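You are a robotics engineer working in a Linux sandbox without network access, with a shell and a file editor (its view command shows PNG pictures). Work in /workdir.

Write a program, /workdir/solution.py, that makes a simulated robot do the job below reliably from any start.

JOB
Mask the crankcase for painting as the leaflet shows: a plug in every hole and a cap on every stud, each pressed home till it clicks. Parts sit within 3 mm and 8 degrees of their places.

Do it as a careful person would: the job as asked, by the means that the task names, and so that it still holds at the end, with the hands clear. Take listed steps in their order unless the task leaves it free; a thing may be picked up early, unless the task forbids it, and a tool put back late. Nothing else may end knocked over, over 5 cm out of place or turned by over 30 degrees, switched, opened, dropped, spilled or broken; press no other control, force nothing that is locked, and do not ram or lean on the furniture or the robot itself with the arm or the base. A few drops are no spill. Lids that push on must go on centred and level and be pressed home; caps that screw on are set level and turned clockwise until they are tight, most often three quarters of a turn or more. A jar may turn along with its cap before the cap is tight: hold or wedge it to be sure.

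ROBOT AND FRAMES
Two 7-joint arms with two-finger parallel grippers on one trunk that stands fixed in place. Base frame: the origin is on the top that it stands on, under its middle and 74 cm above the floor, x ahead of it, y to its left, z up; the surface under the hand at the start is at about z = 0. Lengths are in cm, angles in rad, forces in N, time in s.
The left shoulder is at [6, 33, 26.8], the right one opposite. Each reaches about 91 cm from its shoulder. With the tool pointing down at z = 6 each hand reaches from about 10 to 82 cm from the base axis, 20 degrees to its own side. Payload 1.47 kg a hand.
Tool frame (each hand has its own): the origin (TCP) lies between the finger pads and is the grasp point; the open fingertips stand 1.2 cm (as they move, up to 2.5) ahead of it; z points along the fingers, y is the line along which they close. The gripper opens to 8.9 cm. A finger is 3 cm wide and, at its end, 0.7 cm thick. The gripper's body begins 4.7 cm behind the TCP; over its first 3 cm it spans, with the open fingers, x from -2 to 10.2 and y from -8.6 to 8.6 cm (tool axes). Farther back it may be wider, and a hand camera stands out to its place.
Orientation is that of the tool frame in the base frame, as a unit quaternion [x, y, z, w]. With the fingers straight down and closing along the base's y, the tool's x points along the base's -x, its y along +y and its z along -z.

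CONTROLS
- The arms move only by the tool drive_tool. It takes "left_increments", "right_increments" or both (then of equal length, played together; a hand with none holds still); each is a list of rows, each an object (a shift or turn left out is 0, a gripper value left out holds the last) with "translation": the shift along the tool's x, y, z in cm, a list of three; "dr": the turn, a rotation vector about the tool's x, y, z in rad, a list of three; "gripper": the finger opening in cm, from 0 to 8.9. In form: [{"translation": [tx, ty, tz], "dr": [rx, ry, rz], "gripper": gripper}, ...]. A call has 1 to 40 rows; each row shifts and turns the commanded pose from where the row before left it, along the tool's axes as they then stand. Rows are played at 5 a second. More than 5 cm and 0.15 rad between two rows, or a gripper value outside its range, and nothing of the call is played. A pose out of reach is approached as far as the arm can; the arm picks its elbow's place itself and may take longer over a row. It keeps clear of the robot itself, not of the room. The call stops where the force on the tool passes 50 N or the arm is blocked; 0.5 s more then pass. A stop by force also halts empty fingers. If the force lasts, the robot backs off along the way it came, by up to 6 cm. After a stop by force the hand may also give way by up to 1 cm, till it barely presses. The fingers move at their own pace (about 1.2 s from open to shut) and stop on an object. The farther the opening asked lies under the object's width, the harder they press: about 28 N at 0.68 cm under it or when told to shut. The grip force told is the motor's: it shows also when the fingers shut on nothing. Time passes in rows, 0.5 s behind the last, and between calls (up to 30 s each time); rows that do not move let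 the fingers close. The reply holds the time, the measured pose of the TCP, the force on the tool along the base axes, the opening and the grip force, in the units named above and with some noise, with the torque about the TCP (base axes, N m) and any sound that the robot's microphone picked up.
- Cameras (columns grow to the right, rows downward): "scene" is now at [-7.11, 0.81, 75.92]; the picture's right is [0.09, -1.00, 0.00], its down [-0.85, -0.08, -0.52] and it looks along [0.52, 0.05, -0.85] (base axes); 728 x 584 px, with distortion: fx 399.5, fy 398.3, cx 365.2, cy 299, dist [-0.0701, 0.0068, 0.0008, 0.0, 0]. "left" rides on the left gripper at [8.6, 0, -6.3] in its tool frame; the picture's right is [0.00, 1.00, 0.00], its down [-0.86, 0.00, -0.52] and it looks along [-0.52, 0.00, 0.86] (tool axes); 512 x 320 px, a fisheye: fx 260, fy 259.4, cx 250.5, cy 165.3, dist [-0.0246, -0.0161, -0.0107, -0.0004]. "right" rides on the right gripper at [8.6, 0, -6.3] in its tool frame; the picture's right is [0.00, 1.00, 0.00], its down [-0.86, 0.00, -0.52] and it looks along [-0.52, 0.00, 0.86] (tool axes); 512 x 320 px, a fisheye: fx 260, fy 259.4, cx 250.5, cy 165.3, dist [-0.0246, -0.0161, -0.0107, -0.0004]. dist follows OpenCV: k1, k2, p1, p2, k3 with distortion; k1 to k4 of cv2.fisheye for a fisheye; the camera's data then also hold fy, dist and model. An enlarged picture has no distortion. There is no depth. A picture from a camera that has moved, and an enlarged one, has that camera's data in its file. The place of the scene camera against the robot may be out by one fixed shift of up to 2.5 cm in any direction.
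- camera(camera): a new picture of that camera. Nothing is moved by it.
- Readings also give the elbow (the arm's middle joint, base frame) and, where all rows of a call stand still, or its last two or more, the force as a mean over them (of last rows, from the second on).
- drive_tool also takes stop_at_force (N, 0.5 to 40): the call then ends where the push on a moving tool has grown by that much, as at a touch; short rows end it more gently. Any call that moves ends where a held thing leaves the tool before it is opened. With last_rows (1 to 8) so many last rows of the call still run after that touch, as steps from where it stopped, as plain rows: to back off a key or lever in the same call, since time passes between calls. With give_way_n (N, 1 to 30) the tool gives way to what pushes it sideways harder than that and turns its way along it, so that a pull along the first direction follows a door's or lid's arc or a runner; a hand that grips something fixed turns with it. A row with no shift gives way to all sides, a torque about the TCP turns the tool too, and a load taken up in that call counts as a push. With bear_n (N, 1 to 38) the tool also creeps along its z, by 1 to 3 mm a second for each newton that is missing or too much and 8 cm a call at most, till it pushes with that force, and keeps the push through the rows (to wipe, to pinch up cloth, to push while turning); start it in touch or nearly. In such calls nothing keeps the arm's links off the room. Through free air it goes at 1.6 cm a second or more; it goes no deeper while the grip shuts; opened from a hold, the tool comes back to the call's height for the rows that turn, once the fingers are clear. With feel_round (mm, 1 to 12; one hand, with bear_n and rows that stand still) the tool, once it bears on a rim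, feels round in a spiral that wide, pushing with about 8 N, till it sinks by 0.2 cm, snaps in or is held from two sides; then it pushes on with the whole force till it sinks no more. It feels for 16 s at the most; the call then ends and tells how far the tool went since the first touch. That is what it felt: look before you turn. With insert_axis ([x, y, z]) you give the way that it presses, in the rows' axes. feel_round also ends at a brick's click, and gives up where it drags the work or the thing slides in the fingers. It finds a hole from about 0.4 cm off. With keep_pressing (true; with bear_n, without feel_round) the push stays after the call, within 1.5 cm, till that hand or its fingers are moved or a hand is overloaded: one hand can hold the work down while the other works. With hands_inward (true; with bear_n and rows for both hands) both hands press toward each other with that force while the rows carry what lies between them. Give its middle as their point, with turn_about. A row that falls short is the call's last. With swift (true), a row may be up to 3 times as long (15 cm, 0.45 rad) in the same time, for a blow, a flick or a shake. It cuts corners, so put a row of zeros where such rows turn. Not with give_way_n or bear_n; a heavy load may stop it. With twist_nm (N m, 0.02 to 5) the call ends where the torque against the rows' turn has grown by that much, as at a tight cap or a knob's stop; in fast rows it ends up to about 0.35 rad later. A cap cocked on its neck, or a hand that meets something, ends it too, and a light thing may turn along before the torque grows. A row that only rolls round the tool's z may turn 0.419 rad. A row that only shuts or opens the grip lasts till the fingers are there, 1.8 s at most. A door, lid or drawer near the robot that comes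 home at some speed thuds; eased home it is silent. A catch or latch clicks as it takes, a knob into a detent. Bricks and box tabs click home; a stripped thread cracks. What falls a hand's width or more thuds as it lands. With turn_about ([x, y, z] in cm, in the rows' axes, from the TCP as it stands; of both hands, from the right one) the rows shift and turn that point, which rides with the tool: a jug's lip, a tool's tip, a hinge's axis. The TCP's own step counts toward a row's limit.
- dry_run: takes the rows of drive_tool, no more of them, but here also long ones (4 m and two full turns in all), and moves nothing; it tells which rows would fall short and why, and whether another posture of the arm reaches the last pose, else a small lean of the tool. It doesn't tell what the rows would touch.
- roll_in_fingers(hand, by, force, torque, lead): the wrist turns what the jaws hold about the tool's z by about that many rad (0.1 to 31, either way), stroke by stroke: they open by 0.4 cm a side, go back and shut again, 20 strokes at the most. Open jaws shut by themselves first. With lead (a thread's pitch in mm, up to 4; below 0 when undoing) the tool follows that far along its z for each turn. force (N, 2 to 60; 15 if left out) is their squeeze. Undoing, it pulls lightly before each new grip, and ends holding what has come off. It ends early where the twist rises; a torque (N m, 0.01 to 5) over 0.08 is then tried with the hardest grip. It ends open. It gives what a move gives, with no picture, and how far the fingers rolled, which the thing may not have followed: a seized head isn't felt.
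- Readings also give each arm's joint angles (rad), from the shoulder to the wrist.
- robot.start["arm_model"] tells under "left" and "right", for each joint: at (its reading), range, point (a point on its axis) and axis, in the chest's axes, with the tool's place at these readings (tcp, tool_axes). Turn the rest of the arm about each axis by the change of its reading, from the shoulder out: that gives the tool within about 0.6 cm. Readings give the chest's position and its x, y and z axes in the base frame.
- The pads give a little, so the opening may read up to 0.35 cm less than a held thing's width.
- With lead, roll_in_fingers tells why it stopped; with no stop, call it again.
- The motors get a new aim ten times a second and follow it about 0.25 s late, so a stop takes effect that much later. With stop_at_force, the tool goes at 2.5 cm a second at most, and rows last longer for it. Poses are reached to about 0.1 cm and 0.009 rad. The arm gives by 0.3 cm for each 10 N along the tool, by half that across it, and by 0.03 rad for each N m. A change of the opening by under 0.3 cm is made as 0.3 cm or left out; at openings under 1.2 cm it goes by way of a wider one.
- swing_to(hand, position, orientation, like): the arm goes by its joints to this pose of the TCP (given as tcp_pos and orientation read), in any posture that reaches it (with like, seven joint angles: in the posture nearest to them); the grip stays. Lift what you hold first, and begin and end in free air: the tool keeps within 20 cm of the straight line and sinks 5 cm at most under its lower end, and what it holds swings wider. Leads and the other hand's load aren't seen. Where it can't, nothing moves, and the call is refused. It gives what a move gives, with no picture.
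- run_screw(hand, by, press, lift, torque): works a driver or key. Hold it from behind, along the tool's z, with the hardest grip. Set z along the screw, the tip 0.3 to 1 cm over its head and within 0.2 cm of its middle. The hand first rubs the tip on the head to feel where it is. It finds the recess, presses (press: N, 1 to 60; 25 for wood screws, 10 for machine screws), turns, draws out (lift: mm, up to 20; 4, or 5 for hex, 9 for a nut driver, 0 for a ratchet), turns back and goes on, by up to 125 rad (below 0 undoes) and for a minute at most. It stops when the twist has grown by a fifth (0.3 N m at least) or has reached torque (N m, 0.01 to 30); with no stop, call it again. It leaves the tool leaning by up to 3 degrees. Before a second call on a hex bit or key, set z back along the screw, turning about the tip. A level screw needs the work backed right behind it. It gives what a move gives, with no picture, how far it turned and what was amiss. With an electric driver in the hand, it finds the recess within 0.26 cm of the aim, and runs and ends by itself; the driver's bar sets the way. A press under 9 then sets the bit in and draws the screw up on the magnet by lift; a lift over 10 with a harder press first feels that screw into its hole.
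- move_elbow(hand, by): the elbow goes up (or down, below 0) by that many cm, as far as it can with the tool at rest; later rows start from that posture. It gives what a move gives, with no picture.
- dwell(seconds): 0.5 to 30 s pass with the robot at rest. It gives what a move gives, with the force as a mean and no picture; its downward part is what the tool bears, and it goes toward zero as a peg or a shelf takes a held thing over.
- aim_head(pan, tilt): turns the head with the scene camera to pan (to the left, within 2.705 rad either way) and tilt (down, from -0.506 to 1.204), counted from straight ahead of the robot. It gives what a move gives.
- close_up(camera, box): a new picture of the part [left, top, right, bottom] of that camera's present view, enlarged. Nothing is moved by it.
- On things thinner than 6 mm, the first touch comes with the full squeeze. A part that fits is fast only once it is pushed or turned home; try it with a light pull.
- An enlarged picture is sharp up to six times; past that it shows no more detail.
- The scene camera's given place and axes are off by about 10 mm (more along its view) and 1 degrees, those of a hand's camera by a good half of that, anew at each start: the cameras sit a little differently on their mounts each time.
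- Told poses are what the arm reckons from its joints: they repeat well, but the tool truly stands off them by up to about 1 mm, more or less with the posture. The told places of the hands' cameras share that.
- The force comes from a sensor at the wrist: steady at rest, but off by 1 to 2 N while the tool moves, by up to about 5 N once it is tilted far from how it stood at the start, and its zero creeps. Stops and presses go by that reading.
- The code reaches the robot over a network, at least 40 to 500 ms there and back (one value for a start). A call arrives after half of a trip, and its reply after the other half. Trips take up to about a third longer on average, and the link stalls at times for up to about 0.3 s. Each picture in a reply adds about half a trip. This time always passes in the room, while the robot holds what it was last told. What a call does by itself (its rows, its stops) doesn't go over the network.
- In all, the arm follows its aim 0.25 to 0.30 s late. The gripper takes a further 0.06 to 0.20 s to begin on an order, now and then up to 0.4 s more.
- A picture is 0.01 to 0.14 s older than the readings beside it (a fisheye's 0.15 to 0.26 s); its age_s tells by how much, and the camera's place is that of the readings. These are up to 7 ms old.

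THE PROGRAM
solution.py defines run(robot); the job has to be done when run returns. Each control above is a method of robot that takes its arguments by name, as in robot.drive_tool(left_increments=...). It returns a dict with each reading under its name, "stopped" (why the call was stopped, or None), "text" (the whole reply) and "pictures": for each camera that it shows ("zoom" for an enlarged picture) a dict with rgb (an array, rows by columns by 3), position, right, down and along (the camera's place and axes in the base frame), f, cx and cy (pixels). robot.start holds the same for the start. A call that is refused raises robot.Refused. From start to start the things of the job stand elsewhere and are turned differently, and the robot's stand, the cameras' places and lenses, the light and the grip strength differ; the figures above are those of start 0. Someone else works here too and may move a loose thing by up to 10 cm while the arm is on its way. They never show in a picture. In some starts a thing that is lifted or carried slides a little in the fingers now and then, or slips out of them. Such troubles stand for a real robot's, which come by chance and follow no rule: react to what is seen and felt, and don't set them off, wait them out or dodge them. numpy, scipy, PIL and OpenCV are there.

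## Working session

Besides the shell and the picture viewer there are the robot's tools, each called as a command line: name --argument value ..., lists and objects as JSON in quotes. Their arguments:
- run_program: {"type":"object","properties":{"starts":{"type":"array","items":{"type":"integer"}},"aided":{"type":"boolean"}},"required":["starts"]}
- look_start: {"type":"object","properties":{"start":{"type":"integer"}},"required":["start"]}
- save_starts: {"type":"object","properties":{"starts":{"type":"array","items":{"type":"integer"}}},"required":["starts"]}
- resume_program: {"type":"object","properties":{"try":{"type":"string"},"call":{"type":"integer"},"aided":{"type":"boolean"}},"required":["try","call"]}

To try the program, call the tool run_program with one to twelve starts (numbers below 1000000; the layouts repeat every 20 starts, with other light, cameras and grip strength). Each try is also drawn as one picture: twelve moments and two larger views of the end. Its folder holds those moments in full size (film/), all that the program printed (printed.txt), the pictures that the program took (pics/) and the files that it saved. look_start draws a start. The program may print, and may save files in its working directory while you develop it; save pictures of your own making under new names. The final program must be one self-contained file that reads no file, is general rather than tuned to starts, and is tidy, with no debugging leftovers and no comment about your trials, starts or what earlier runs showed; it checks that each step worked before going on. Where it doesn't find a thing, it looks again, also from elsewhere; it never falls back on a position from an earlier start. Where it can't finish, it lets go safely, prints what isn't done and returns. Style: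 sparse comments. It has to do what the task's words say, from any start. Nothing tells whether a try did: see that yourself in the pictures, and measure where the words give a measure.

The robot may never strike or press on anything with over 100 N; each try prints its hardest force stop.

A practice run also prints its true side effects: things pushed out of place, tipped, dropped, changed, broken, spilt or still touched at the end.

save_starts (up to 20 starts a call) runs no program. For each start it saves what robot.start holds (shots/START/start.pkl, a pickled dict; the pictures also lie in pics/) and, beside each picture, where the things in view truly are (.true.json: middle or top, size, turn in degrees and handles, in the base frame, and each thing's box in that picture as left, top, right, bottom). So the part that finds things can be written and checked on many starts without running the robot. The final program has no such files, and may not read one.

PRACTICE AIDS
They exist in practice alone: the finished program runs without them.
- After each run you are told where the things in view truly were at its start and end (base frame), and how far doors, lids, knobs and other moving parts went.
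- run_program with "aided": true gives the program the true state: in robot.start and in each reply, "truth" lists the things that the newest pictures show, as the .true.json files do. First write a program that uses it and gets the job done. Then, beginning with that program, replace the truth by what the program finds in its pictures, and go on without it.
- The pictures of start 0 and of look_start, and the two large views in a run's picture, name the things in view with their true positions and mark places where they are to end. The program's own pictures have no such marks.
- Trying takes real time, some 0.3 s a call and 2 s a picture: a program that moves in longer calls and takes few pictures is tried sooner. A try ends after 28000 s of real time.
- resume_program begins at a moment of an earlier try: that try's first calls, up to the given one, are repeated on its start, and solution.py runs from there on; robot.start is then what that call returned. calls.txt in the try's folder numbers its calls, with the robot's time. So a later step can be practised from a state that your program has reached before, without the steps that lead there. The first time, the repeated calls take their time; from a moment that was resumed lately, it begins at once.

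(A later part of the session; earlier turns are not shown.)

run_program --starts '[2,12,4,5,7,10,11,13,14,16,19,1]' --aided true

```text
start 2: the program ran to its end; ended at 1318 s after 956 calls; force stops 0; side effects: none; picture: runs/017_start2/film.png
truly, at the start (base frame, cm): small plug middle [29.9, 30.8, 1.9], turned 155.0 degrees; small plug middle [43.9, 4.7, 1.9], turned 126.0 degrees; small plug middle [30.6, 27.5, 1.9], turned -148.0 degrees; small plug middle [44.0, 9.9, 1.9], turned -63.0 degrees; small plug middle [42.5, 26.5, 1.9], turned -170.0 degrees; small plug middle [45.4, -5.0, 1.9], turned -103.0 degrees; small plug middle [45.8, 34.1, 1.9], turned -35.0 degrees; small plug middle [26.2, 14.7, 1.9], turned -53.0 degrees; medium plug middle [26.6, 27.0, 2.6], turned 166.0 degrees; medium plug middle [37.7, 36.1, 1.1], turned -177.0 degrees; large plug middle [29.9, -20.5, 2.6], turned -19.0 degrees; large plug middle [45.3, -35.7, 2.6], turned 173.0 degrees; wide plug middle [37.6, -40.7, 1.4], turned -61.0 degrees; stud cap middle [34.4, -22.7, 1.9], turned 107.0 degrees; stud cap middle [37.4, -34.6, 1.9], turned 93.0 degrees; stud cap middle [46.5, -23.1, 1.9], turned -106.0 degrees
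truly, at the end (base frame, cm): small plug middle [39.1, -8.6, 5.2], turned 78.0 degrees; small plug middle [35.5, -14.4, 5.2], turned -60.0 degrees; small plug middle [40.3, 3.6, 5.2], turned 93.0 degrees; small plug middle [36.4, 10.3, 5.2], turned 99.0 degrees; small plug middle [28.7, 10.3, 5.2], turned 29.0 degrees; small plug middle [29.6, -14.4, 5.2], turned -2.0 degrees; small plug middle [26.1, -8.6, 5.2], turned -22.0 degrees; small plug middle [24.9, 3.6, 5.2], turned 64.0 degrees; medium plug middle [28.8, -5.0, 5.3], turned 137.0 degrees; medium plug middle [35.2, -10.4, 5.3], turned -81.0 degrees; large plug middle [30.4, -10.2, 5.3], turned -4.0 degrees; large plug middle [34.8, -5.0, 5.3], turned -142.0 degrees; wide plug middle [32.6, 3.6, 5.3], turned -1.0 degrees; stud cap middle [29.0, 6.2, 6.1], turned 58.0 degrees; stud cap middle [36.2, 1.1, 6.1], turned -55.0 degrees; stud cap middle [36.2, 6.2, 6.1], turned -48.0 degrees
Every plug and cap is home.

start 12: the program ran to its end; ended at 3841 s after 2087 calls; force stops 0; side effects: none; picture: runs/017_start12/film.png
truly, at the start (base frame, cm): small plug middle [28.4, 30.8, 1.9], turned 33.0 degrees; small plug middle [31.8, 19.7, 1.9], turned 43.0 degrees; small plug middle [32.0, 27.5, 2.6], turned -90.0 degrees; small plug middle [36.1, 19.2, 1.9], turned -19.0 degrees; small plug middle [30.6, 40.1, 1.3], turned 118.0 degrees; small plug middle [44.0, 19.0, 1.9], turned -106.0 degrees; small plug middle [46.5, 26.1, 1.9], turned 86.0 degrees; small plug middle [43.1, 22.9, 1.9], turned -99.0 degrees; medium plug middle [44.3, 33.6, 2.6], turned 115.0 degrees; medium plug middle [34.1, 35.5, 2.6], turned 109.0 degrees; large plug middle [31.4, -15.7, 2.6],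 turned 5.0 degrees; large plug middle [28.4, -35.7, 1.4], turned 128.0 degrees; wide plug middle [37.0, -23.4, 2.6], turned 71.0 degrees; stud cap middle [43.2, -18.7, 2.0], turned -145.0 degrees; stud cap middle [26.3, -24.0, 2.0], turned -127.0 degrees; stud cap middle [45.9, 11.4, 2.0], turned -92.0 degrees
truly, at the end (base frame, cm): small plug middle [39.0, -3.6, 5.2], turned -34.0 degrees; small plug middle [35.5, -9.4, 5.2], turned -38.0 degrees; small plug middle [40.2, 8.6, 5.2], turned -116.0 degrees; small plug middle [29.6, -9.4, 5.2], turned -27.0 degrees; small plug middle [42.6, -28.0, 2.5], turned 102.0 degrees; small plug middle [28.7, 15.3, 5.2], turned 20.0 degrees; small plug middle [36.4, 15.3, 5.2], turned 71.0 degrees; small plug middle [24.8, 8.6, 5.2], turned 44.0 degrees; medium plug middle [44.3, 33.6, 2.6], turned 115.0 degrees; medium plug middle [34.1, 35.5, 2.6], turned 109.0 degrees; large plug middle [31.4, -15.7, 2.6], turned 5.0 degrees; large plug middle [28.4, -35.7, 1.4], turned 128.0 degrees; wide plug middle [37.0, -23.4, 2.6], turned 71.0 degrees; stud cap middle [43.2, -18.5, 1.9], turned 126.0 degrees; stud cap middle [26.2, -23.9, 1.9], turned 146.0 degrees; stud cap middle [45.5, 11.3, 1.9], turned -167.0 degrees
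Trying again: the small plug does not lie as it should
Trying again: the small plug does not lie as it should
Trying again: the small plug does not lie as it should
Trying again: the small plug does not lie as it should
Trying again: the small plug does not lie as it should
Trying again: the small plug does not lie as it should
Trying again: the small plug does not lie as it should
Trying again: the small plug does not lie as it should
Trying again: the small plug does not lie as it should
Trying again: the small plug does not lie as it should
Trying again: the small plug does not lie as it should
Trying again: the small plug does not lie as it should
Trying again: the small plug does not lie as it should
Trying again: the small plug does not lie as it should
Not fitted: 1 x small plug, 2 x medium plug, 2 x large plug, 1 x wide plug, 4 x stud cap

start 4: the program ran to its end; ended at 1485 s after 898 calls; force stops 0; side effects: none; picture: runs/017_start4/film.png
truly, at the start (base frame, cm): small plug middle [44.9, 21.5, 1.9], turned 10.0 degrees; small plug middle [33.0, 13.5, 2.6], turned -90.0 degrees; small plug middle [50.3, 33.0, 0.7], turned -76.0 degrees; small plug middle [35.6, 9.2, 1.9], turned 20.0 degrees; small plug middle [57.9, 17.4, 0.7], turned -38.0 degrees; small plug middle [41.0, 10.3, 1.9], turned 129.0 degrees; small plug middle [44.7, 26.8, 1.9], turned 161.0 degrees; small plug middle [41.0, 13.5, 2.6], turned -114.0 degrees; medium plug middle [34.9, 23.7, 2.6], turned 36.0 degrees; medium plug middle [40.8, 20.9, 2.6], turned 13.0 degrees; large plug middle [48.7, -24.0, 2.6], turned 70.0 degrees; large plug middle [39.6, -39.5, 2.6], turned -161.0 degrees; wide plug middle [47.3, -31.3, 2.6], turned -4.0 degrees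; stud cap middle [48.4, -6.9, 2.0], turned 17.0 degrees; stud cap middle [34.8, -41.7, 2.0], turned 33.0 degrees; stud cap middle [48.3, -15.5, 2.0], turned 32.0 degrees
truly, at the end (base frame, cm): small plug middle [40.6, -19.4, 5.2], turned -173.0 degrees; small plug middle [45.3, -1.4, 5.2], turned -112.0 degrees; small plug middle [34.7, -19.4, 5.2], turned -162.0 degrees; small plug middle [41.4, 5.3, 5.2], turned 179.0 degrees; small plug middle [29.9, -1.4, 5.2], turned -4.0 degrees; small plug middle [33.7, 5.3, 5.2], turned 144.0 degrees; small plug middle [31.1, -13.6, 5.2], turned 77.0 degrees; small plug middle [44.1, -13.6, 5.2], turned -139.0 degrees; medium plug middle [40.2, -15.4, 5.3], turned -8.0 degrees; medium plug middle [33.8, -10.0, 5.3], turned -43.0 degrees; large plug middle [39.8, -10.0, 5.3], turned 85.0 degrees; large plug middle [35.4, -15.2, 5.3], turned -117.0 degrees; wide plug middle [37.6, -1.4, 5.3], turned 41.0 degrees; stud cap middle [41.2, 1.2, 6.1], turned -35.0 degrees; stud cap middle [34.0, -3.9, 6.1], turned 157.0 degrees; stud cap middle [34.0, 1.2, 6.1], turned 164.0 degrees
Every plug and cap is home.

start 5: the program ran to its end; ended at 1804 s after 1010 calls; force stops 0; side effects: none; picture: runs/017_start5/film.png
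truly, at the start (base frame, cm): small plug middle [36.6, 33.6, 1.9], turned 75.0 degrees; small plug middle [44.7, 1.5, 1.9], turned 34.0 degrees; small plug middle [44.3, 22.5, 1.9], turned -77.0 degrees; small plug middle [28.1, 14.9, 1.9], turned -159.0 degrees; small plug middle [28.4, 30.7, 1.9], turned -9.0 degrees; small plug middle [44.5, -4.4, 1.9], turned -169.0 degrees; small plug middle [32.0, 32.2, 1.9], turned 28.0 degrees; small plug middle [44.8, 12.3, 1.9], turned 25.0 degrees; medium plug middle [41.6, 33.1, 2.6], turned -78.0 degrees; medium plug middle [45.8, 27.2, 2.6], turned -123.0 degrees; large plug middle [28.5, -22.5, 2.6], turned -90.0 degrees; large plug middle [35.7, -24.3, 2.6], turned 63.0 degrees; wide plug middle [42.8, -34.6, 2.6], turned 13.0 degrees; stud cap middle [32.7, -18.1, 2.0], turned 33.0 degrees; stud cap middle [45.5, -29.1, 2.0], turned 36.0 degrees; stud cap middle [43.4, -18.2, 2.0], turned 60.0 degrees
truly, at the end (base frame, cm): small plug middle [26.0, -8.6, 5.2], turned -31.0 degrees; small plug middle [39.0, -8.6, 5.2], turned -115.0 degrees; small plug middle [24.8, 3.6, 5.2], turned 63.0 degrees; small plug middle [28.7, 10.3, 5.2], turned 3.0 degrees; small plug middle [40.2, 3.6, 5.2], turned 116.0 degrees; small plug middle [35.5, -14.4, 5.2], turned -19.0 degrees; small plug middle [29.6, -14.4, 5.2], turned -3.0 degrees; small plug middle [36.4, 10.3, 5.2], turned -57.0 degrees; medium plug middle [35.1, -10.4, 5.3], turned -138.0 degrees; medium plug middle [28.7, -5.0, 5.3], turned -167.0 degrees; large plug middle [34.7, -5.0, 5.3], turned -75.0 degrees; large plug middle [30.3, -10.2, 5.3], turned 93.0 degrees; wide plug middle [32.5, 3.6, 5.3], turned 64.0 degrees; stud cap middle [28.9, 6.2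, 6.1], turned 156.0 degrees; stud cap middle [28.9, 1.1, 6.1], turned 134.0 degrees; stud cap middle [36.1, 6.2, 6.1], turned 93.0 degrees
Trying again: the small plug is hemmed in
Trying again: it is not where it seemed to be
Trying again: out of reach
Trying again: out of reach
Every plug and cap is home.

start 7: the program ran to its end; ended at 1497 s after 1052 calls; force stops 0; side effects: none; picture: runs/017_start7/film.png
truly, at the start (base frame, cm): small plug middle [34.3, 29.4, 1.9], turned 8.0 degrees; small plug middle [43.5, 3.5, 1.9], turned -105.0 degrees; small plug middle [46.8, 24.9, 1.9], turned 79.0 degrees; small plug middle [43.3, 18.6, 1.9], turned 75.0 degrees; small plug middle [26.9, 27.7, 1.9], turned -137.0 degrees; small plug middle [40.1, 14.8, 1.9], turned 27.0 degrees; small plug middle [36.8, 25.7, 1.9], turned 178.0 degrees; small plug middle [46.9, 3.8, 1.9], turned -26.0 degrees; medium plug middle [46.1, 30.3, 2.6], turned -94.0 degrees; medium plug middle [28.7, 36.5, 1.1], turned 23.0 degrees; large plug middle [36.3, -19.0, 2.6], turned 154.0 degrees; large plug middle [32.0, -32.5, 2.6], turned 65.0 degrees; wide plug middle [47.3, -35.2, 2.6], turned -150.0 degrees; stud cap middle [44.0, -3.5, 2.0], turned 130.0 degrees; stud cap middle [35.4, -42.4, 0.8], turned -87.0 degrees; stud cap middle [38.6, -23.9, 2.0], turned 151.0 degrees
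truly, at the end (base frame, cm): small plug middle [24.8, 3.6, 5.2], turned 63.0 degrees; small plug middle [28.7, 10.3, 5.2], turned 99.0 degrees; small plug middle [26.1, -8.6, 5.2], turned -26.0 degrees; small plug middle [35.5, -14.4, 5.2], turned -44.0 degrees; small plug middle [40.2, 3.6, 5.2], turned -93.0 degrees; small plug middle [29.6, -14.4, 5.2], turned -25.0 degrees; small plug middle [39.1, -8.6, 5.2], turned -57.0 degrees; small plug middle [36.4, 10.3, 5.2], turned 18.0 degrees; medium plug middle [28.8, -5.0, 5.3], turned -139.0 degrees; medium plug middle [35.2, -10.4, 5.3], turned -19.0 degrees; large plug middle [34.8, -5.0, 5.3], turned 169.0 degrees; large plug middle [30.4, -10.2, 5.3], turned 109.0 degrees; wide plug middle [32.5, 3.6, 5.3], turned -90.0 degrees; stud cap middle [28.9, 6.1, 6.1], turned 127.0 degrees; stud cap middle [36.2, 1.1, 6.1], turned -46.0 degrees; stud cap middle [28.9, 1.1, 6.1], turned -58.0 degrees
Trying again: the medium plug has been moved
Trying again: stopped (right hand): the held thing left the tool; the commanded pose is now the measured one
Every plug and cap is home.

start 10: the program ran to its end; ended at 1379 s after 1007 calls; force stops 0; side effects: none; picture: runs/017_start10/film.png
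truly, at the start (base frame, cm): small plug middle [36.9, 36.2, 0.7], turned 95.0 degrees; small plug middle [28.5, 14.3, 1.9], turned 32.0 degrees; small plug middle [29.2, 31.1, 1.9], turned -46.0 degrees; small plug middle [32.0, 18.5, 2.6], turned -90.0 degrees; small plug middle [50.0, 31.5, 0.7], turned -45.0 degrees; small plug middle [43.5, 12.4, 1.9], turned -108.0 degrees; small plug middle [39.4, 28.9, 1.9], turned -76.0 degrees; small plug middle [35.0, 14.4, 1.9], turned 126.0 degrees; medium plug middle [33.2, 27.2, 2.6], turned 93.0 degrees; medium plug middle [45.0, 24.1, 2.6], turned 147.0 degrees; large plug middle [45.6, 1.0, 2.6], turned 103.0 degrees; large plug middle [34.0, -42.6, 1.4], turned -111.0 degrees; wide plug middle [26.4, -36.7, 2.6], turned -110.0 degrees; stud cap middle [26.6, -20.6, 2.0], turned -15.0 degrees; stud cap middle [36.2, -30.9, 2.0], turned -168.0 degrees; stud cap middle [43.8, 7.3, 2.0], turned 159.0 degrees
truly, at the end (base frame, cm): small plug middle [26.0, -8.6, 5.2], turned 153.0 degrees; small plug middle [35.5, -14.4, 5.2], turned -70.0 degrees; small plug middle [39.0, -8.6, 5.2], turned 104.0 degrees; small plug middle [40.2, 3.6, 5.2], turned -113.0 degrees; small plug middle [24.8, 3.6, 5.2], turned -71.0 degrees; small plug middle [28.7, 10.3, 5.2], turned 92.0 degrees; small plug middle [36.4, 10.3, 5.2], turned 152.0 degrees; small plug middle [29.6, -14.4, 5.2], turned -4.0 degrees; medium plug middle [35.1, -10.4, 5.3], turned 49.0 degrees; medium plug middle [28.7, -5.0, 5.3], turned 102.0 degrees; large plug middle [34.7, -5.0, 5.3], turned 93.0 degrees; large plug middle [30.3, -10.2, 5.3], turned -37.0 degrees; wide plug middle [32.5, 3.6, 5.3], turned -65.0 degrees; stud cap middle [28.9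, 6.1, 6.1], turned 64.0 degrees; stud cap middle [36.1, 6.1, 6.1], turned -140.0 degrees; stud cap middle [28.9, 1.1, 6.1], turned -75.0 degrees
Trying again: the fingers did not get the stud cap
Trying again: it is not where it seemed to be
Every plug and cap is home.

start 11: the program ran to its end; ended at 1402 s after 959 calls; force stops 0; side effects: none; picture: runs/017_start11/film.png
truly, at the start (base frame, cm): small plug middle [29.0, 29.1, 1.9], turned -179.0 degrees; small plug middle [26.6, 15.2, 1.9], turned 153.0 degrees; small plug middle [44.9, 21.6, 1.9], turned 147.0 degrees; small plug middle [30.7, 14.0, 1.9], turned -134.0 degrees; small plug middle [40.0, 26.7, 1.9], turned -170.0 degrees; small plug middle [36.0, 18.5, 2.6], turned -90.0 degrees; small plug middle [46.1, 32.8, 1.9], turned -160.0 degrees; small plug middle [46.8, 18.0, 1.9], turned -97.0 degrees; medium plug middle [41.0, 33.4, 2.6], turned -72.0 degrees; medium plug middle [33.3, 30.1, 2.6], turned 12.0 degrees; large plug middle [45.0, -4.4, 2.6], turned 66.0 degrees; large plug middle [34.4, -40.2, 1.4], turned 63.0 degrees; wide plug middle [42.3, -37.7, 2.6], turned -57.0 degrees; stud cap middle [41.9, -20.4, 2.0], turned -72.0 degrees; stud cap middle [30.6, -25.0, 2.0], turned -31.0 degrees; stud cap middle [45.1, 1.4, 2.0], turned 51.0 degrees
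truly, at the end (base frame, cm): small plug middle [39.1, -8.6, 5.2], turned -97.0 degrees; small plug middle [35.5, -14.4, 5.2], turned -70.0 degrees; small plug middle [40.3, 3.6, 5.2], turned 116.0 degrees; small plug middle [36.4, 10.3, 5.2], turned 78.0 degrees; small plug middle [29.6, -14.4, 5.2], turned -4.0 degrees; small plug middle [24.9, 3.6, 5.2], turned -118.0 degrees; small plug middle [26.1, -8.6, 5.2], turned -5.0 degrees; small plug middle [28.7, 10.3, 5.2], turned 26.0 degrees; medium plug middle [35.2, -10.4, 5.3], turned -131.0 degrees; medium plug middle [28.8, -5.0, 5.3], turned -48.0 degrees; large plug middle [34.8, -5.0, 5.3], turned 66.0 degrees; large plug middle [30.4, -10.2, 5.3], turned 107.0 degrees; wide plug middle [32.6, 3.6, 5.3], turned 3.0 degrees; stud cap middle [36.2, 6.1, 6.1], turned -39.0 degrees; stud cap middle [36.2, 1.1, 6.1], turned -2.0 degrees; stud cap middle [29.0, 6.1, 6.1], turned 106.0 degrees
Every plug and cap is home.

start 13: the program ran to its end; ended at 1418 s after 940 calls; force stops 0; side effects: none; picture: runs/017_start13/film.png
truly, at the start (base frame, cm): small plug middle [48.4, 25.4, 1.9], turned -133.0 degrees; small plug middle [36.5, 8.9, 1.9], turned -81.0 degrees; small plug middle [48.4, 20.6, 1.9], turned 180.0 degrees; small plug middle [40.5, 9.9, 1.9], turned 24.0 degrees; small plug middle [32.8, 21.1, 1.9], turned 90.0 degrees; small plug middle [50.4, -6.1, 1.9], turned -126.0 degrees; small plug middle [56.2, 28.3, 0.7], turned 171.0 degrees; small plug middle [49.8, 10.4, 1.9], turned -101.0 degrees; medium plug middle [40.7, 21.7, 2.6], turned 116.0 degrees; medium plug middle [31.5, 28.0, 2.6], turned 130.0 degrees; large plug middle [33.5, -27.5, 2.6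], turned -90.0 degrees; large plug middle [30.9, -38.9, 2.6], turned 163.0 degrees; wide plug middle [39.3, -38.1, 2.6], turned -137.0 degrees; stud cap middle [44.8, -26.0, 2.0], turned -27.0 degrees; stud cap middle [49.2, -33.8, 2.0], turned -119.0 degrees; stud cap middle [35.7, -22.8, 2.0], turned 178.0 degrees
truly, at the end (base frame, cm): small plug middle [44.0, -13.6, 5.2], turned 83.0 degrees; small plug middle [33.7, 5.3, 5.2], turned 109.0 degrees; small plug middle [40.5, -19.4, 5.2], turned -15.0 degrees; small plug middle [34.6, -19.4, 5.2], turned -52.0 degrees; small plug middle [45.2, -1.4, 5.2], turned 116.0 degrees; small plug middle [41.4, 5.3, 5.2], turned 85.0 degrees; small plug middle [31.0, -13.6, 5.2], turned -174.0 degrees; small plug middle [29.8, -1.4, 5.2], turned 62.0 degrees; medium plug middle [33.7, -10.0, 5.3], turned 71.0 degrees; medium plug middle [40.1, -15.4, 5.3], turned 69.0 degrees; large plug middle [39.7, -10.0, 5.3], turned -60.0 degrees; large plug middle [35.3, -15.2, 5.3], turned -159.0 degrees; wide plug middle [37.5, -1.4, 5.3], turned -77.0 degrees; stud cap middle [33.9, 1.2, 6.1], turned 75.0 degrees; stud cap middle [33.9, -3.9, 6.1], turned 130.0 degrees; stud cap middle [41.1, 1.2, 6.1], turned 144.0 degrees
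Every plug and cap is home.

start 14: the program ran to its end; ended at 1482 s after 970 calls; force stops 0; side effects: none; picture: runs/017_start14/film.png
truly, at the start (base frame, cm): small plug middle [51.8, 26.7, 1.9], turned 47.0 degrees; small plug middle [50.4, 14.9, 1.9], turned -175.0 degrees; small plug middle [47.0, 25.6, 1.9], turned -119.0 degrees; small plug middle [48.5, -0.6, 1.9], turned -120.0 degrees; small plug middle [33.1, 22.1, 1.9], turned 134.0 degrees; small plug middle [51.3, 4.5, 1.9], turned -116.0 degrees; small plug middle [39.9, 27.9, 1.9], turned -74.0 degrees; small plug middle [47.4, 9.6, 1.9], turned -118.0 degrees; medium plug middle [38.9, 20.8, 2.6], turned 56.0 degrees; medium plug middle [46.7, 32.4, 1.1], turned 173.0 degrees; large plug middle [44.4, -25.6, 2.6], turned 1.0 degrees; large plug middle [49.3, -36.5, 2.6], turned -112.0 degrees; wide plug middle [36.1, -39.1, 2.6], turned -67.0 degrees; stud cap middle [51.1, -13.9, 2.0], turned 44.0 degrees; stud cap middle [38.9, -48.1, 0.8], turned 155.0 degrees; stud cap middle [48.4, -6.3, 2.0], turned -101.0 degrees
truly, at the end (base frame, cm): small plug middle [31.1, -13.6, 5.2], turned -22.0 degrees; small plug middle [29.9, -1.4, 5.2], turned 82.0 degrees; small plug middle [34.6, -19.4, 5.2], turned -4.0 degrees; small plug middle [33.7, 5.3, 5.2], turned 93.0 degrees; small plug middle [40.5, -19.4, 5.2], turned -175.0 degrees; small plug middle [41.4, 5.3, 5.2], turned 85.0 degrees; small plug middle [44.1, -13.6, 5.2], turned -94.0 degrees; small plug middle [45.3, -1.4, 5.2], turned 116.0 degrees; medium plug middle [33.8, -10.0, 5.3], turned -1.0 degrees; medium plug middle [40.2, -15.4, 5.3], turned 34.0 degrees; large plug middle [35.4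, -15.2, 5.3], turned 16.0 degrees; large plug middle [39.8, -10.0, 5.3], turned -82.0 degrees; wide plug middle [37.6, -1.4, 5.3], turned -22.0 degrees; stud cap middle [41.2, 1.2, 6.1], turned 78.0 degrees; stud cap middle [41.2, -3.9, 6.1], turned -45.0 degrees; stud cap middle [34.0, 1.2, 6.1], turned 156.0 degrees
Every plug and cap is home.

start 16: the program ran to its end; ended at 1298 s after 901 calls; force stops 0; side effects: none; picture: runs/017_start16/film.png
truly, at the start (base frame, cm): small plug middle [35.1, 36.0, 0.7], turned 92.0 degrees; small plug middle [44.1, -7.0, 1.9], turned -95.0 degrees; small plug middle [36.4, 26.5, 1.9], turned 12.0 degrees; small plug middle [43.5, 17.4, 1.9], turned -143.0 degrees; small plug middle [40.8, 29.9, 1.9], turned 66.0 degrees; small plug middle [46.7, 8.1, 1.9], turned 26.0 degrees; small plug middle [44.9, 25.0, 1.9], turned 19.0 degrees; small plug middle [39.5, 14.3, 1.9], turned -97.0 degrees; medium plug middle [29.4, 31.3, 2.6], turned -124.0 degrees; medium plug middle [44.5, 29.0, 2.6], turned 55.0 degrees; large plug middle [28.5, -22.5, 2.6], turned -90.0 degrees; large plug middle [36.8, -41.2, 1.4], turned -18.0 degrees; wide plug middle [29.4, -39.1, 2.2], turned 67.0 degrees; stud cap middle [46.6, 1.7, 2.0], turned -110.0 degrees; stud cap middle [42.5, -40.9, 0.8], turned -77.0 degrees; stud cap middle [33.0, -19.9, 2.0], turned 22.0 degrees
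truly, at the end (base frame, cm): small plug middle [39.1, -8.6, 5.2], turned 151.0 degrees; small plug middle [28.7, 10.3, 5.2], turned 93.0 degrees; small plug middle [35.5, -14.4, 5.2], turned -20.0 degrees; small plug middle [24.9, 3.6, 5.2], turned 84.0 degrees; small plug middle [26.1, -8.6, 5.2], turned -26.0 degrees; small plug middle [36.4, 10.3, 5.2], turned 19.0 degrees; small plug middle [40.3, 3.6, 5.2], turned 90.0 degrees; small plug middle [29.6, -14.4, 5.2], turned -27.0 degrees; medium plug middle [35.2, -10.4, 5.3], turned -169.0 degrees; medium plug middle [28.8, -5.0, 5.3], turned 10.0 degrees; large plug middle [30.4, -10.2, 5.3], turned -79.0 degrees; large plug middle [34.8, -5.0, 5.3], turned 42.0 degrees; wide plug middle [32.6, 3.6, 5.3], turned 178.0 degrees; stud cap middle [29.0, 6.2, 6.1], turned 46.0 degrees; stud cap middle [36.2, 1.1, 6.1], turned -41.0 degrees; stud cap middle [29.0, 1.1, 6.1], turned 85.0 degrees
Every plug and cap is home.

start 19: the program ran to its end; ended at 1432 s after 937 calls; force stops 0; side effects: none; picture: runs/017_start19/film.png
truly, at the start (base frame, cm): small plug middle [46.3, 21.4, 1.9], turned -23.0 degrees; small plug middle [48.7, 13.8, 1.9], turned -52.0 degrees; small plug middle [38.5, 24.1, 1.9], turned -23.0 degrees; small plug middle [36.1, 9.7, 1.9], turned -7.0 degrees; small plug middle [45.1, 28.4, 1.9], turned -167.0 degrees; small plug middle [51.8, 1.7, 1.9], turned -51.0 degrees; small plug middle [34.6, 25.0, 1.9], turned -100.0 degrees; small plug middle [51.5, -5.7, 1.9], turned -160.0 degrees; medium plug middle [40.6, 28.0, 2.6], turned 178.0 degrees; medium plug middle [50.3, 20.6, 2.6], turned 149.0 degrees; large plug middle [33.5, -27.5, 2.6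], turned -90.0 degrees; large plug middle [43.7, -36.5, 2.6], turned -92.0 degrees; wide plug middle [47.7, -30.0, 2.6], turned -22.0 degrees; stud cap middle [45.3, -23.1, 1.9], turned -137.0 degrees; stud cap middle [34.2, -40.0, 1.9], turned -105.0 degrees; stud cap middle [51.4, -9.7, 1.9], turned -142.0 degrees
truly, at the end (base frame, cm): small plug middle [40.5, -19.4, 5.2], turned -44.0 degrees; small plug middle [29.9, -1.4, 5.2], turned 62.0 degrees; small plug middle [31.1, -13.6, 5.2], turned 173.0 degrees; small plug middle [45.3, -1.4, 5.2], turned 113.0 degrees; small plug middle [44.1, -13.6, 5.2], turned -57.0 degrees; small plug middle [41.4, 5.3, 5.2], turned 100.0 degrees; small plug middle [34.6, -19.4, 5.2], turned -27.0 degrees; small plug middle [33.7, 5.3, 5.2], turned 106.0 degrees; medium plug middle [40.2, -15.4, 5.3], turned 124.0 degrees; medium plug middle [33.8, -10.0, 5.3], turned 104.0 degrees; large plug middle [35.4, -15.2, 5.3], turned -60.0 degrees; large plug middle [39.8, -10.0, 5.3], turned -47.0 degrees; wide plug middle [37.6, -1.4, 5.3], turned 23.0 degrees; stud cap middle [41.2, 1.2, 6.1], turned 92.0 degrees; stud cap middle [34.0, -3.9, 6.1], turned 145.0 degrees; stud cap middle [34.0, 1.1, 6.1], turned 4.0 degrees
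Every plug and cap is home.

start 1: the program ran to its end; ended at 1014 s after 704 calls; force stops 0; side effects: none; picture: runs/017_start1/film.png
truly, at the start (base frame, cm): small plug middle [31.8, 28.6, 1.9], turned 36.0 degrees; small plug middle [27.1, 9.9, 1.9], turned 24.0 degrees; small plug middle [41.3, 21.4, 1.9], turned 96.0 degrees; small plug middle [32.3, 9.7, 1.9], turned -24.0 degrees; small plug middle [32.8, 22.5, 1.9], turned 85.0 degrees; small plug middle [43.4, -19.4, 1.9], turned 3.0 degrees; small plug middle [45.2, 17.0, 1.9], turned -150.0 degrees; small plug middle [45.6, 10.9, 1.9], turned -166.0 degrees; medium plug middle [27.7, 26.1, 2.6], turned -45.0 degrees; medium plug middle [42.3, 26.1, 2.6], turned -132.0 degrees; large plug middle [28.5, -27.5, 2.6], turned -90.0 degrees; large plug middle [39.3, -32.1, 2.6], turned -61.0 degrees; wide plug middle [44.1, -38.8, 2.6], turned 177.0 degrees; stud cap middle [34.2, -28.2, 2.0], turned -161.0 degrees; stud cap middle [35.5, -46.0, 0.8], turned -70.0 degrees; stud cap middle [42.6, -25.2, 2.0], turned 158.0 degrees
truly, at the end (base frame, cm): small plug middle [35.5, -19.4, 5.2], turned -39.0 degrees; small plug middle [28.7, 5.3, 5.2], turned 2.0 degrees; small plug middle [29.6, -19.4, 5.2], turned -27.0 degrees; small plug middle [36.4, 5.3, 5.2], turned 54.0 degrees; small plug middle [26.0, -13.6, 5.2], turned -26.0 degrees; small plug middle [48.2, -10.8, 0.7], turned 178.0 degrees; small plug middle [40.2, -1.4, 5.2], turned 118.0 degrees; small plug middle [24.8, -1.4, 5.2], turned 85.0 degrees; medium plug middle [27.7, 26.1, 2.6], turned -45.0 degrees; medium plug middle [42.3, 26.1, 2.6], turned -132.0 degrees; large plug middle [28.5, -27.5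, 2.6], turned -90.0 degrees; large plug middle [39.3, -32.1, 2.6], turned -61.0 degrees; wide plug middle [44.1, -38.8, 2.6], turned 177.0 degrees; stud cap middle [34.3, -28.4, 1.9], turned -74.0 degrees; stud cap middle [35.5, -46.0, 0.8], turned -70.0 degrees; stud cap middle [42.5, -25.4, 1.9], turned -115.0 degrees
Trying again: stopped (right hand): the held thing left the tool; the commanded pose is now the measured one
Trying again: the small plug is hemmed in
Trying again: the small plug is hemmed in
Trying again: it is not where it seemed to be
Trying again: the small plug is hemmed in
Trying again: it is not where it seemed to be
Trying again: the small plug is hemmed in
Trying again: it is not where it seemed to be
Trying again: it is not where it seemed to be
Trying again: the small plug is hemmed in
Trying again: the small plug is hemmed in
Trying again: it is not where it seemed to be
Trying again: the small plug is hemmed in
Trying again: the small plug is hemmed in
Trying again: the small plug is hemmed in
Trying again: it is not where it seemed to be
Not fitted: 1 x small plug, 2 x medium plug, 2 x large plug, 1 x wide plug, 4 x stud cap
```

```bash
cd /workdir/runs; grep -v "drive\|travel\|survey\|FOLLOW\|single" 017_start12/log.txt | awk -F'[][ ]' '$2>470 && $2<680' | cut -c1-190 | grep -v "^      \(medium\|large\|wide\|stud\)"| head -60
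```

```text
[497 431] inspect right [ 20.16 -14.66   2.48] 0.7s small plug [ 20.25 -14.62   2.45] tilt 180 az -23 e 0.018 | dtrue [-0.05 -0.02 -0.05] tilt 180 
[497 431] plan  0.0s none
[497 431] plan  0.0s none
[497 433] plan ROUGH 1.9s 
[520 454] inspect right [ 42.6  -28.15   2.43] 1.3s small plug [ 42.65 -28.05   2.45] tilt 180 az 45 e 0.02 | dtrue [-0.05 -0.05 -0.05] tilt 180 
[520 454] plan  0.0s none
[520 454] plan  0.0s none
[520 457] plan ROUGH 2.8s 
[543 477] inspect right [ 33.65 -28.04   2.44] 1.3s small plug [ 33.62 -28.1    2.45] tilt 180 az 142 e 0.015 | dtrue [ 0.02 -0.   -0.05] tilt 180 
[543 477] plan  0.0s none
[543 477] plan  0.0s none
[543 481] plan ROUGH 2.7s 
[566 499] inspect right [ 42.46 -28.12   2.43] 1.1s small plug [ 42.58 -28.19   2.45] tilt 180 az -39 e 0.017 | dtrue [-0.02 -0.09 -0.05] tilt 180 
[566 499] plan  0.0s none
[566 499] plan  0.0s none
[566 502] plan ROUGH 2.4s 
[581 513] fill_one TROUBLE the small plug does not lie as it should
[586 517] ==== fill small plug clock 982.8
[593 522] inspect right [ 33.59 -28.25   2.1 ] 1.1s small plug [ 33.63 -28.18   2.45] tilt 180 az -113 e 0.023 | dtrue [ 0.03 -0.08 -0.05] tilt 180 
[593 522] plan  0.0s none
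[593 522] plan  0.0s none
[593 524] plan ROUGH 2.4s 
[614 541] inspect right [ 42.55 -28.13   2.41] 1.1s small plug [ 42.56 -28.02   2.45] tilt 180 az -67 e 0.018 | dtrue [-0.04 -0.02 -0.05] tilt 180 
[614 541] plan  0.0s none
[614 541] plan  0.0s none
[614 544] plan ROUGH 2.5s 
[635 560] inspect right [ 33.68 -28.12   2.4 ] 1.1s small plug [ 33.63 -28.1    2.45] tilt 180 az 107 e 0.029 | dtrue [ 0.03 -0.1  -0.05] tilt 180 
[635 560] plan  0.0s none
[635 560] plan  0.0s none
[635 563] plan ROUGH 2.6s 
[657 581] inspect right [ 42.58 -28.13   2.45] 1.1s small plug [ 42.6  -28.29   2.45] tilt 180 az 106 e 0.013 | dtrue [ 0.   -0.09 -0.05] tilt 180 
[657 581] plan  0.0s none
[657 581] plan  0.0s none
[657 584] plan ROUGH 2.5s 
[678 603] inspect right [ 33.59 -28.11   2.55] 1.5s small plug [ 33.57 -28.15   2.45] tilt 180 az -160 e 0.014 | dtrue [-0.03 -0.05 -0.05] tilt 180 
[678 603] plan  0.0s none
[678 603] plan  0.0s none
[678 608] plan ROUGH 4.0s 
```

```bash
cd /workdir/runs; n=$(grep -n "left the tool" 017_start1/log.txt | head -1 | cut -d: -f1); sed -n "$((n-16)),$((n+14))p" 017_start1/log.txt | cut -c1-250; echo;  n=$(grep -n "left the tool" 017_start7/log.txt | head -1 | cut -d: -f1); sed -n "$((n-14)),$((n+10))p" 017_start7/log.txt | cut -c1-250; grep -c ROUGH 017*/log.txt; grep -h -A2 "plan ROUGH" 017_start{2,4,5,7,10,11,13,14,16,19}/log.txt | cut -c1-200 | head -30
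```

```text
[78 58] ==== fill small plug clock 99.9
[81 60]   travel r [ 46.42 -11.64  12.33] 0.0s
[84 61]   travel r [ 36.41 -15.29  10.58] 0.0s
[86 63] inspect right [ 43.09 -19.37   2.1 ] 0.7s small plug [ 43.42 -19.39   1.9 ] tilt 90 az 4 e 0.018 | dtrue [0.02 0.01 0.  ] tilt 90
[86 64] plan  0.3s 
      cost 4.76 ang 45 G [-1.49  0.    1.93] w 1.4/2.6 tool [ 41.86 -19.5    4.31] z [ 0.71  0.05 -0.71] q [ 0.12 -0.15  0.25  2.75 -2.43  0.29  2.69] 
      cost 0.96 ang 45 G [-1.49  0.    1.93] w 1.4/2.6 tool [28.02  7.57  6.71] z [ 0.18 -0.68 -0.71] q [ 1.09  0.66  0.25  1.54 -0.49  1.7  -0.36]
[87 64]   drive r 2 {} [ 36.42 -15.29  10.59] F [ 0.1 -0.2  0.6] w 2.59 0.0  
[90 66]   travel r [ 41.86 -19.52   8.8 ] 0.0s
[92 67]   single fit small plug [ 43.46 -19.39   1.9 ] tilt 90 az 4 e 0.007 | dtrue [0.06 0.01 0.  ] tilt 90 moved [ 0.04 -0.    0.  ]
[93 68]   drive r 2 {'stop_at_force': 8} [ 41.89 -19.43   6.31] F [ 0.9 -0.3  0.4] w 2.59 0.2  
[94 68]   drive r 7 {'stop_at_force': 5} [ 41.89 -19.47   4.29] F [ 1.  -0.1  0.2] w 2.59 0.0  
[95 69]   drive r 2 {} [ 41.89 -19.48   4.29] F [1.  0.  0.5] w 1.35 27.8  
[96 70]   drive r 2 {'stop_at_force': 9} [ 41.86 -19.49   6.33] F [ 1.  -0.2  0. ] w 1.35 27.6  
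[97 71]   drive r 2 {} [ 41.92 -19.5    8.83] F [ 1.  -0.3  0.5] w 1.35 28.1  
[97 71] insert level [28.03  7.55  6.72]
[98 71]    swing_to stopped (right hand): the held thing left the tool; the commanded pose is now the measured one ['stopped (right hand): the held thing left the tool; the commanded pose is now the measured one']
[98 71] travel TROUBLE stopped (right hand): the held thing left the tool; the commanded pose is now the measured one
[98 71] insert TROUBLE stopped (right hand): the held thing left the tool; the commanded pose is now the measured one
[98 71] fill_one TROUBLE stopped (right hand): the held thing left the tool; the commanded pose is now the measured one
[99 72]   drive r 2 {} [46.31 -9.03 15.18] F [ 1.3 -0.2  0.4] w 3.0 0.1  
[102 74]   travel r [ 19.67 -35.03  48.69] 0.0s
[105 76] FOLLOW 0.000 -0.007 -0.001 
[105 76] survey 0.3s st(34.1,-28.2) st(44.1,-29.4) st(35.4,-46.1) wi(44.1,-38.9) st(42.5,-25.2) sm(32.7,22.3) sm(31.6,28.4) sm(41.3,21.2) sm(26.8,9.8) sm(32.0,9.7) sm(45.7,10.9) sm(45.3,17.0) la(28.6,-27.6) la(39.4,-32.2) me(42.6,26.2) me(27.9,26.3) 
[105 76] ==== fill small plug clock 138.1
[108 78]   travel r [47.43 -7.17 11.95] 0.0s
[111 79]   travel r [43.37 -4.14 10.58] 0.0s
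[113 81] inspect right [ 47.45 -10.77   2.1 ] 1.2s small plug [ 48.24 -10.86   0.9 ] tilt 107 az 88 e 0.036 | dtrue [ 0.04 -0.06  0.2 ] tilt 90
[113 81] plan  0.0s none
[113 82] plan  0.0s none
[113 83] plan ROUGH 0.3s none

[995 826] MOUTH end_on -0.71 ratio 0.98 flipped False
[995 826] inspect right [ 42.62 -19.61   2.04] 1.4s stud cap [ 42.58 -19.6    1.95] tilt 90 az 120 e 0.015 | dtrue [-0.02  0.    0.05] tilt 90
[995 827] plan  0.6s 
      cost 2.37 ang 38 G [-1.55  0.    1.47] w 1.5/2.7 tool [ 43.34 -20.87   4.08] z [-0.4   0.68 -0.61] q [-0.31  0.39  0.25  2.15  0.66  1.29 -2.56] 
      cost 0.57 ang 38 G [-1.55  0.    1.47] w 1.5/2.7 tool [28.28  8.13  7.53] z [ 0.16 -0.59 -0.79] q [ 1.05  0.56  0.25  1.63 -0.44  1.57 -0.39]
[996 827]   drive r 2 {} [ 43.39 -20.96   8.94] F [ 0.8 -0.4  0. ] w 2.72 0.0  
[999 829]   travel r [ 43.42 -20.85   8.59] 0.1s
[1001 830]   single fit stud cap [ 42.58 -19.56   1.95] tilt 90 az 120 e 0.003 | dtrue [-0.02  0.04  0.05] tilt 90 moved [0.   0.04 0.  ]
[1002 831]   drive r 2 {'stop_at_force': 8} [ 43.4  -20.78   6.1 ] F [ 0.4 -0.4  0.7] w 2.72 0.1  
[1003 832]   drive r 7 {'stop_at_force': 5} [ 43.37 -20.85   4.11] F [ 0.2 -0.1  0.5] w 2.72 0.1  
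[1004 832]   drive r 2 {} [ 43.36 -20.85   4.1 ] F [ 0.3 -0.1  0.4] w 1.21 28.0  
[1005 833]   drive r 2 {'stop_at_force': 9} [ 43.38 -20.85   6.06] F [0.  0.1 0. ] w 1.21 27.8  
[1006 834]   drive r 2 {} [ 43.41 -20.84   8.57] F [ 0.3 -0.1 -0.1] w 1.21 28.1  
[1006 834] insert level [28.28  8.16  7.56]
[1010 839]    swing_to stopped (right hand): the held thing left the tool; the commanded pose is now the measured one ['heard: thud', 'stopped (right hand): the held thing left the tool; the commanded pose is now the measured one']
[1010 839] travel TROUBLE stopped (right hand): the held thing left the tool; the commanded pose is now the measured one
[1010 839] insert TROUBLE stopped (right hand): the held thing left the tool; the commanded pose is now the measured one
[1010 839] fill_one TROUBLE stopped (right hand): the held thing left the tool; the commanded pose is now the measured one
[1011 840]   drive r 2 {} [42.18  1.12 15.9 ] F [ 0.8 -0.3  0.5] w 2.99 0.0  
[1014 842]   travel r [ 19.76 -35.08  48.74] 0.0s
[1017 844] FOLLOW 0.005 -0.013 -0.000 
[1017 844] survey 0.6s st(42.3,-1.7)
[1017 844] ==== fill stud cap clock 1447.5
[1020 846]   travel r [45.39 -9.51 12.32] 0.0s
[1023 847]   travel r [42.31 -1.45 10.16] 0.0s
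017_start1/log.txt:9
017_start10/log.txt:0
017_start11/log.txt:0
017_start12/log.txt:72
017_start13/log.txt:0
017_start14/log.txt:0
017_start16/log.txt:0
017_start19/log.txt:1
017_start2/log.txt:0
017_start4/log.txt:0
017_start5/log.txt:1
017_start7/log.txt:1
[146 130] plan ROUGH 0.8s none
[146 130] fill_one TROUBLE the small plug is hemmed in
[149 133]   travel r [ 19.65 -35.03  48.73] 0.0s
--
[278 215] plan ROUGH 0.7s 
      cost 1.22 ang -75 G [ 1.21 -1.17  1.95] w 2.8/4.0 tool [44.36 18.28  4.03] z [-0.    0.06 -1.  ] q [ 0.14  0.07  0.25  2.42 -0.11  0.69 -2.65] 
      cost 2.54 ang -75 G [ 1.21 -1.17  1.95] w 2.8/4.0 tool [ 20.47 -18.84   3.94] z [-0.06  0.02 -1.  ] q [ 1.05  0.44  0.25  1.9  -0.08  0.85 -0.51]
--
[255 213] plan ROUGH 0.8s 
      cost 1.25 ang -90 G [ 1.78 -0.77  2.05] w 2.4/3.6 tool [49.69 13.56  3.95] z [-0.  0. -1.] q [ 0.63  0.74  0.25  1.43 -0.19  1.   -2.09] 
      cost 1.83 ang -90 G [ 1.78 -0.77  2.05] w 2.4/3.6 tool [24.33 11.78  3.95] z [ 0.  0. -1.] q [ 0.94  0.26  0.25  2.17 -0.1   0.72  1.51]
```

```bash
cd /workdir/w; grep "inspect" ../runs/017_start1/log.txt | tail -13 | cut -c1-170; grep -h "TROUBLE" ../runs/017_start5/log.txt ../runs/017_start10/log.txt | grep -v fill_one; c=$(grep "inspect TROUBLE" ../runs/017_start1/log.txt | head -3 | sed 's/^\[\([0-9]*\).*/\1 \1-/' | tr '\n' ' '); d=$(grep -h "inspect TROUBLE it is not" ../runs/017_start5/log.txt | head -1 | sed 's/^\[\([0-9]*\).*/\1 \1-/'); e=$(grep -h "inspect TROUBLE it is not" ../runs/017_start10/log.txt | head -1 | sed 's/^\[\([0-9]*\).*/\1 \1-/'); python3 show.py 017_start5 2 300 0 $d; cp m.png m1.png;  python3 show.py 017_start10 2 300 4 $e; cp m.png m2.png; python3 show.py 017_start1 4 300 0 113 113- $c; python3 -c "
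import cv2,numpy as np
cv2.imwrite('m.png',np.vstack([cv2.imread('m.png'),np.hstack([cv2.imread('m1.png'),cv2.imread('m2.png')])]))"
```

```text
[535 431] inspect TROUBLE it is not where it seemed to be
[549 442] inspect right [ 47.44 -10.75   2.1 ] 1.2s small plug [ 48.25 -10.81   0.7 ] tilt 90 az 88 e 0.041 | dtrue [ 0.05 -0.01  0.  ] tilt 90
[561 453] inspect TROUBLE it is not where it seemed to be
[575 464] inspect left [ 47.45 -10.76   2.1 ] 1.1s small plug [ 48.26 -10.85   0.89] tilt 87 az 89 e 0.016 | dtrue [ 0.06 -0.05  0.19] tilt 90
[591 476] inspect TROUBLE it is not where it seemed to be
[606 486] inspect TROUBLE it is not where it seemed to be
[621 497] inspect left [ 47.45 -10.76   2.1 ] 0.8s small plug [ 48.23 -10.83   0.84] tilt 91 az 88 e 0.038 | dtrue [ 0.03 -0.03  0.14] tilt 90
[635 507] inspect right [ 47.45 -10.76   2.1 ] 0.8s small plug [ 48.26 -10.82   0.7 ] tilt 90 az 90 e 0.041 | dtrue [ 0.06 -0.02  0.  ] tilt 90
[648 517] inspect TROUBLE it is not where it seemed to be
[662 528] inspect left [ 47.44 -10.76   2.1 ] 1.5s small plug [ 48.28 -10.81   0.7 ] tilt 90 az 89 e 0.041 | dtrue [ 0.08 -0.01  0.  ] tilt 90
[676 540] inspect right [ 47.45 -10.76   2.1 ] 1.2s small plug [ 48.26 -10.81   0.7 ] tilt 90 az 89 e 0.042 | dtrue [ 0.06 -0.01  0.  ] tilt 90
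[688 550] inspect right [ 47.44 -10.76   2.1 ] 1.1s small plug [ 48.28 -10.83   0.7 ] tilt 90 az 90 e 0.039 | dtrue [ 0.08 -0.03  0.  ] tilt 90
[701 559] inspect TROUBLE it is not where it seemed to be
[161 142] inspect TROUBLE it is not where it seemed to be
[916 861] inspect TROUBLE out of reach
[929 870] inspect TROUBLE out of reach
[882 726] inspect TROUBLE it is not where it seemed to be
```

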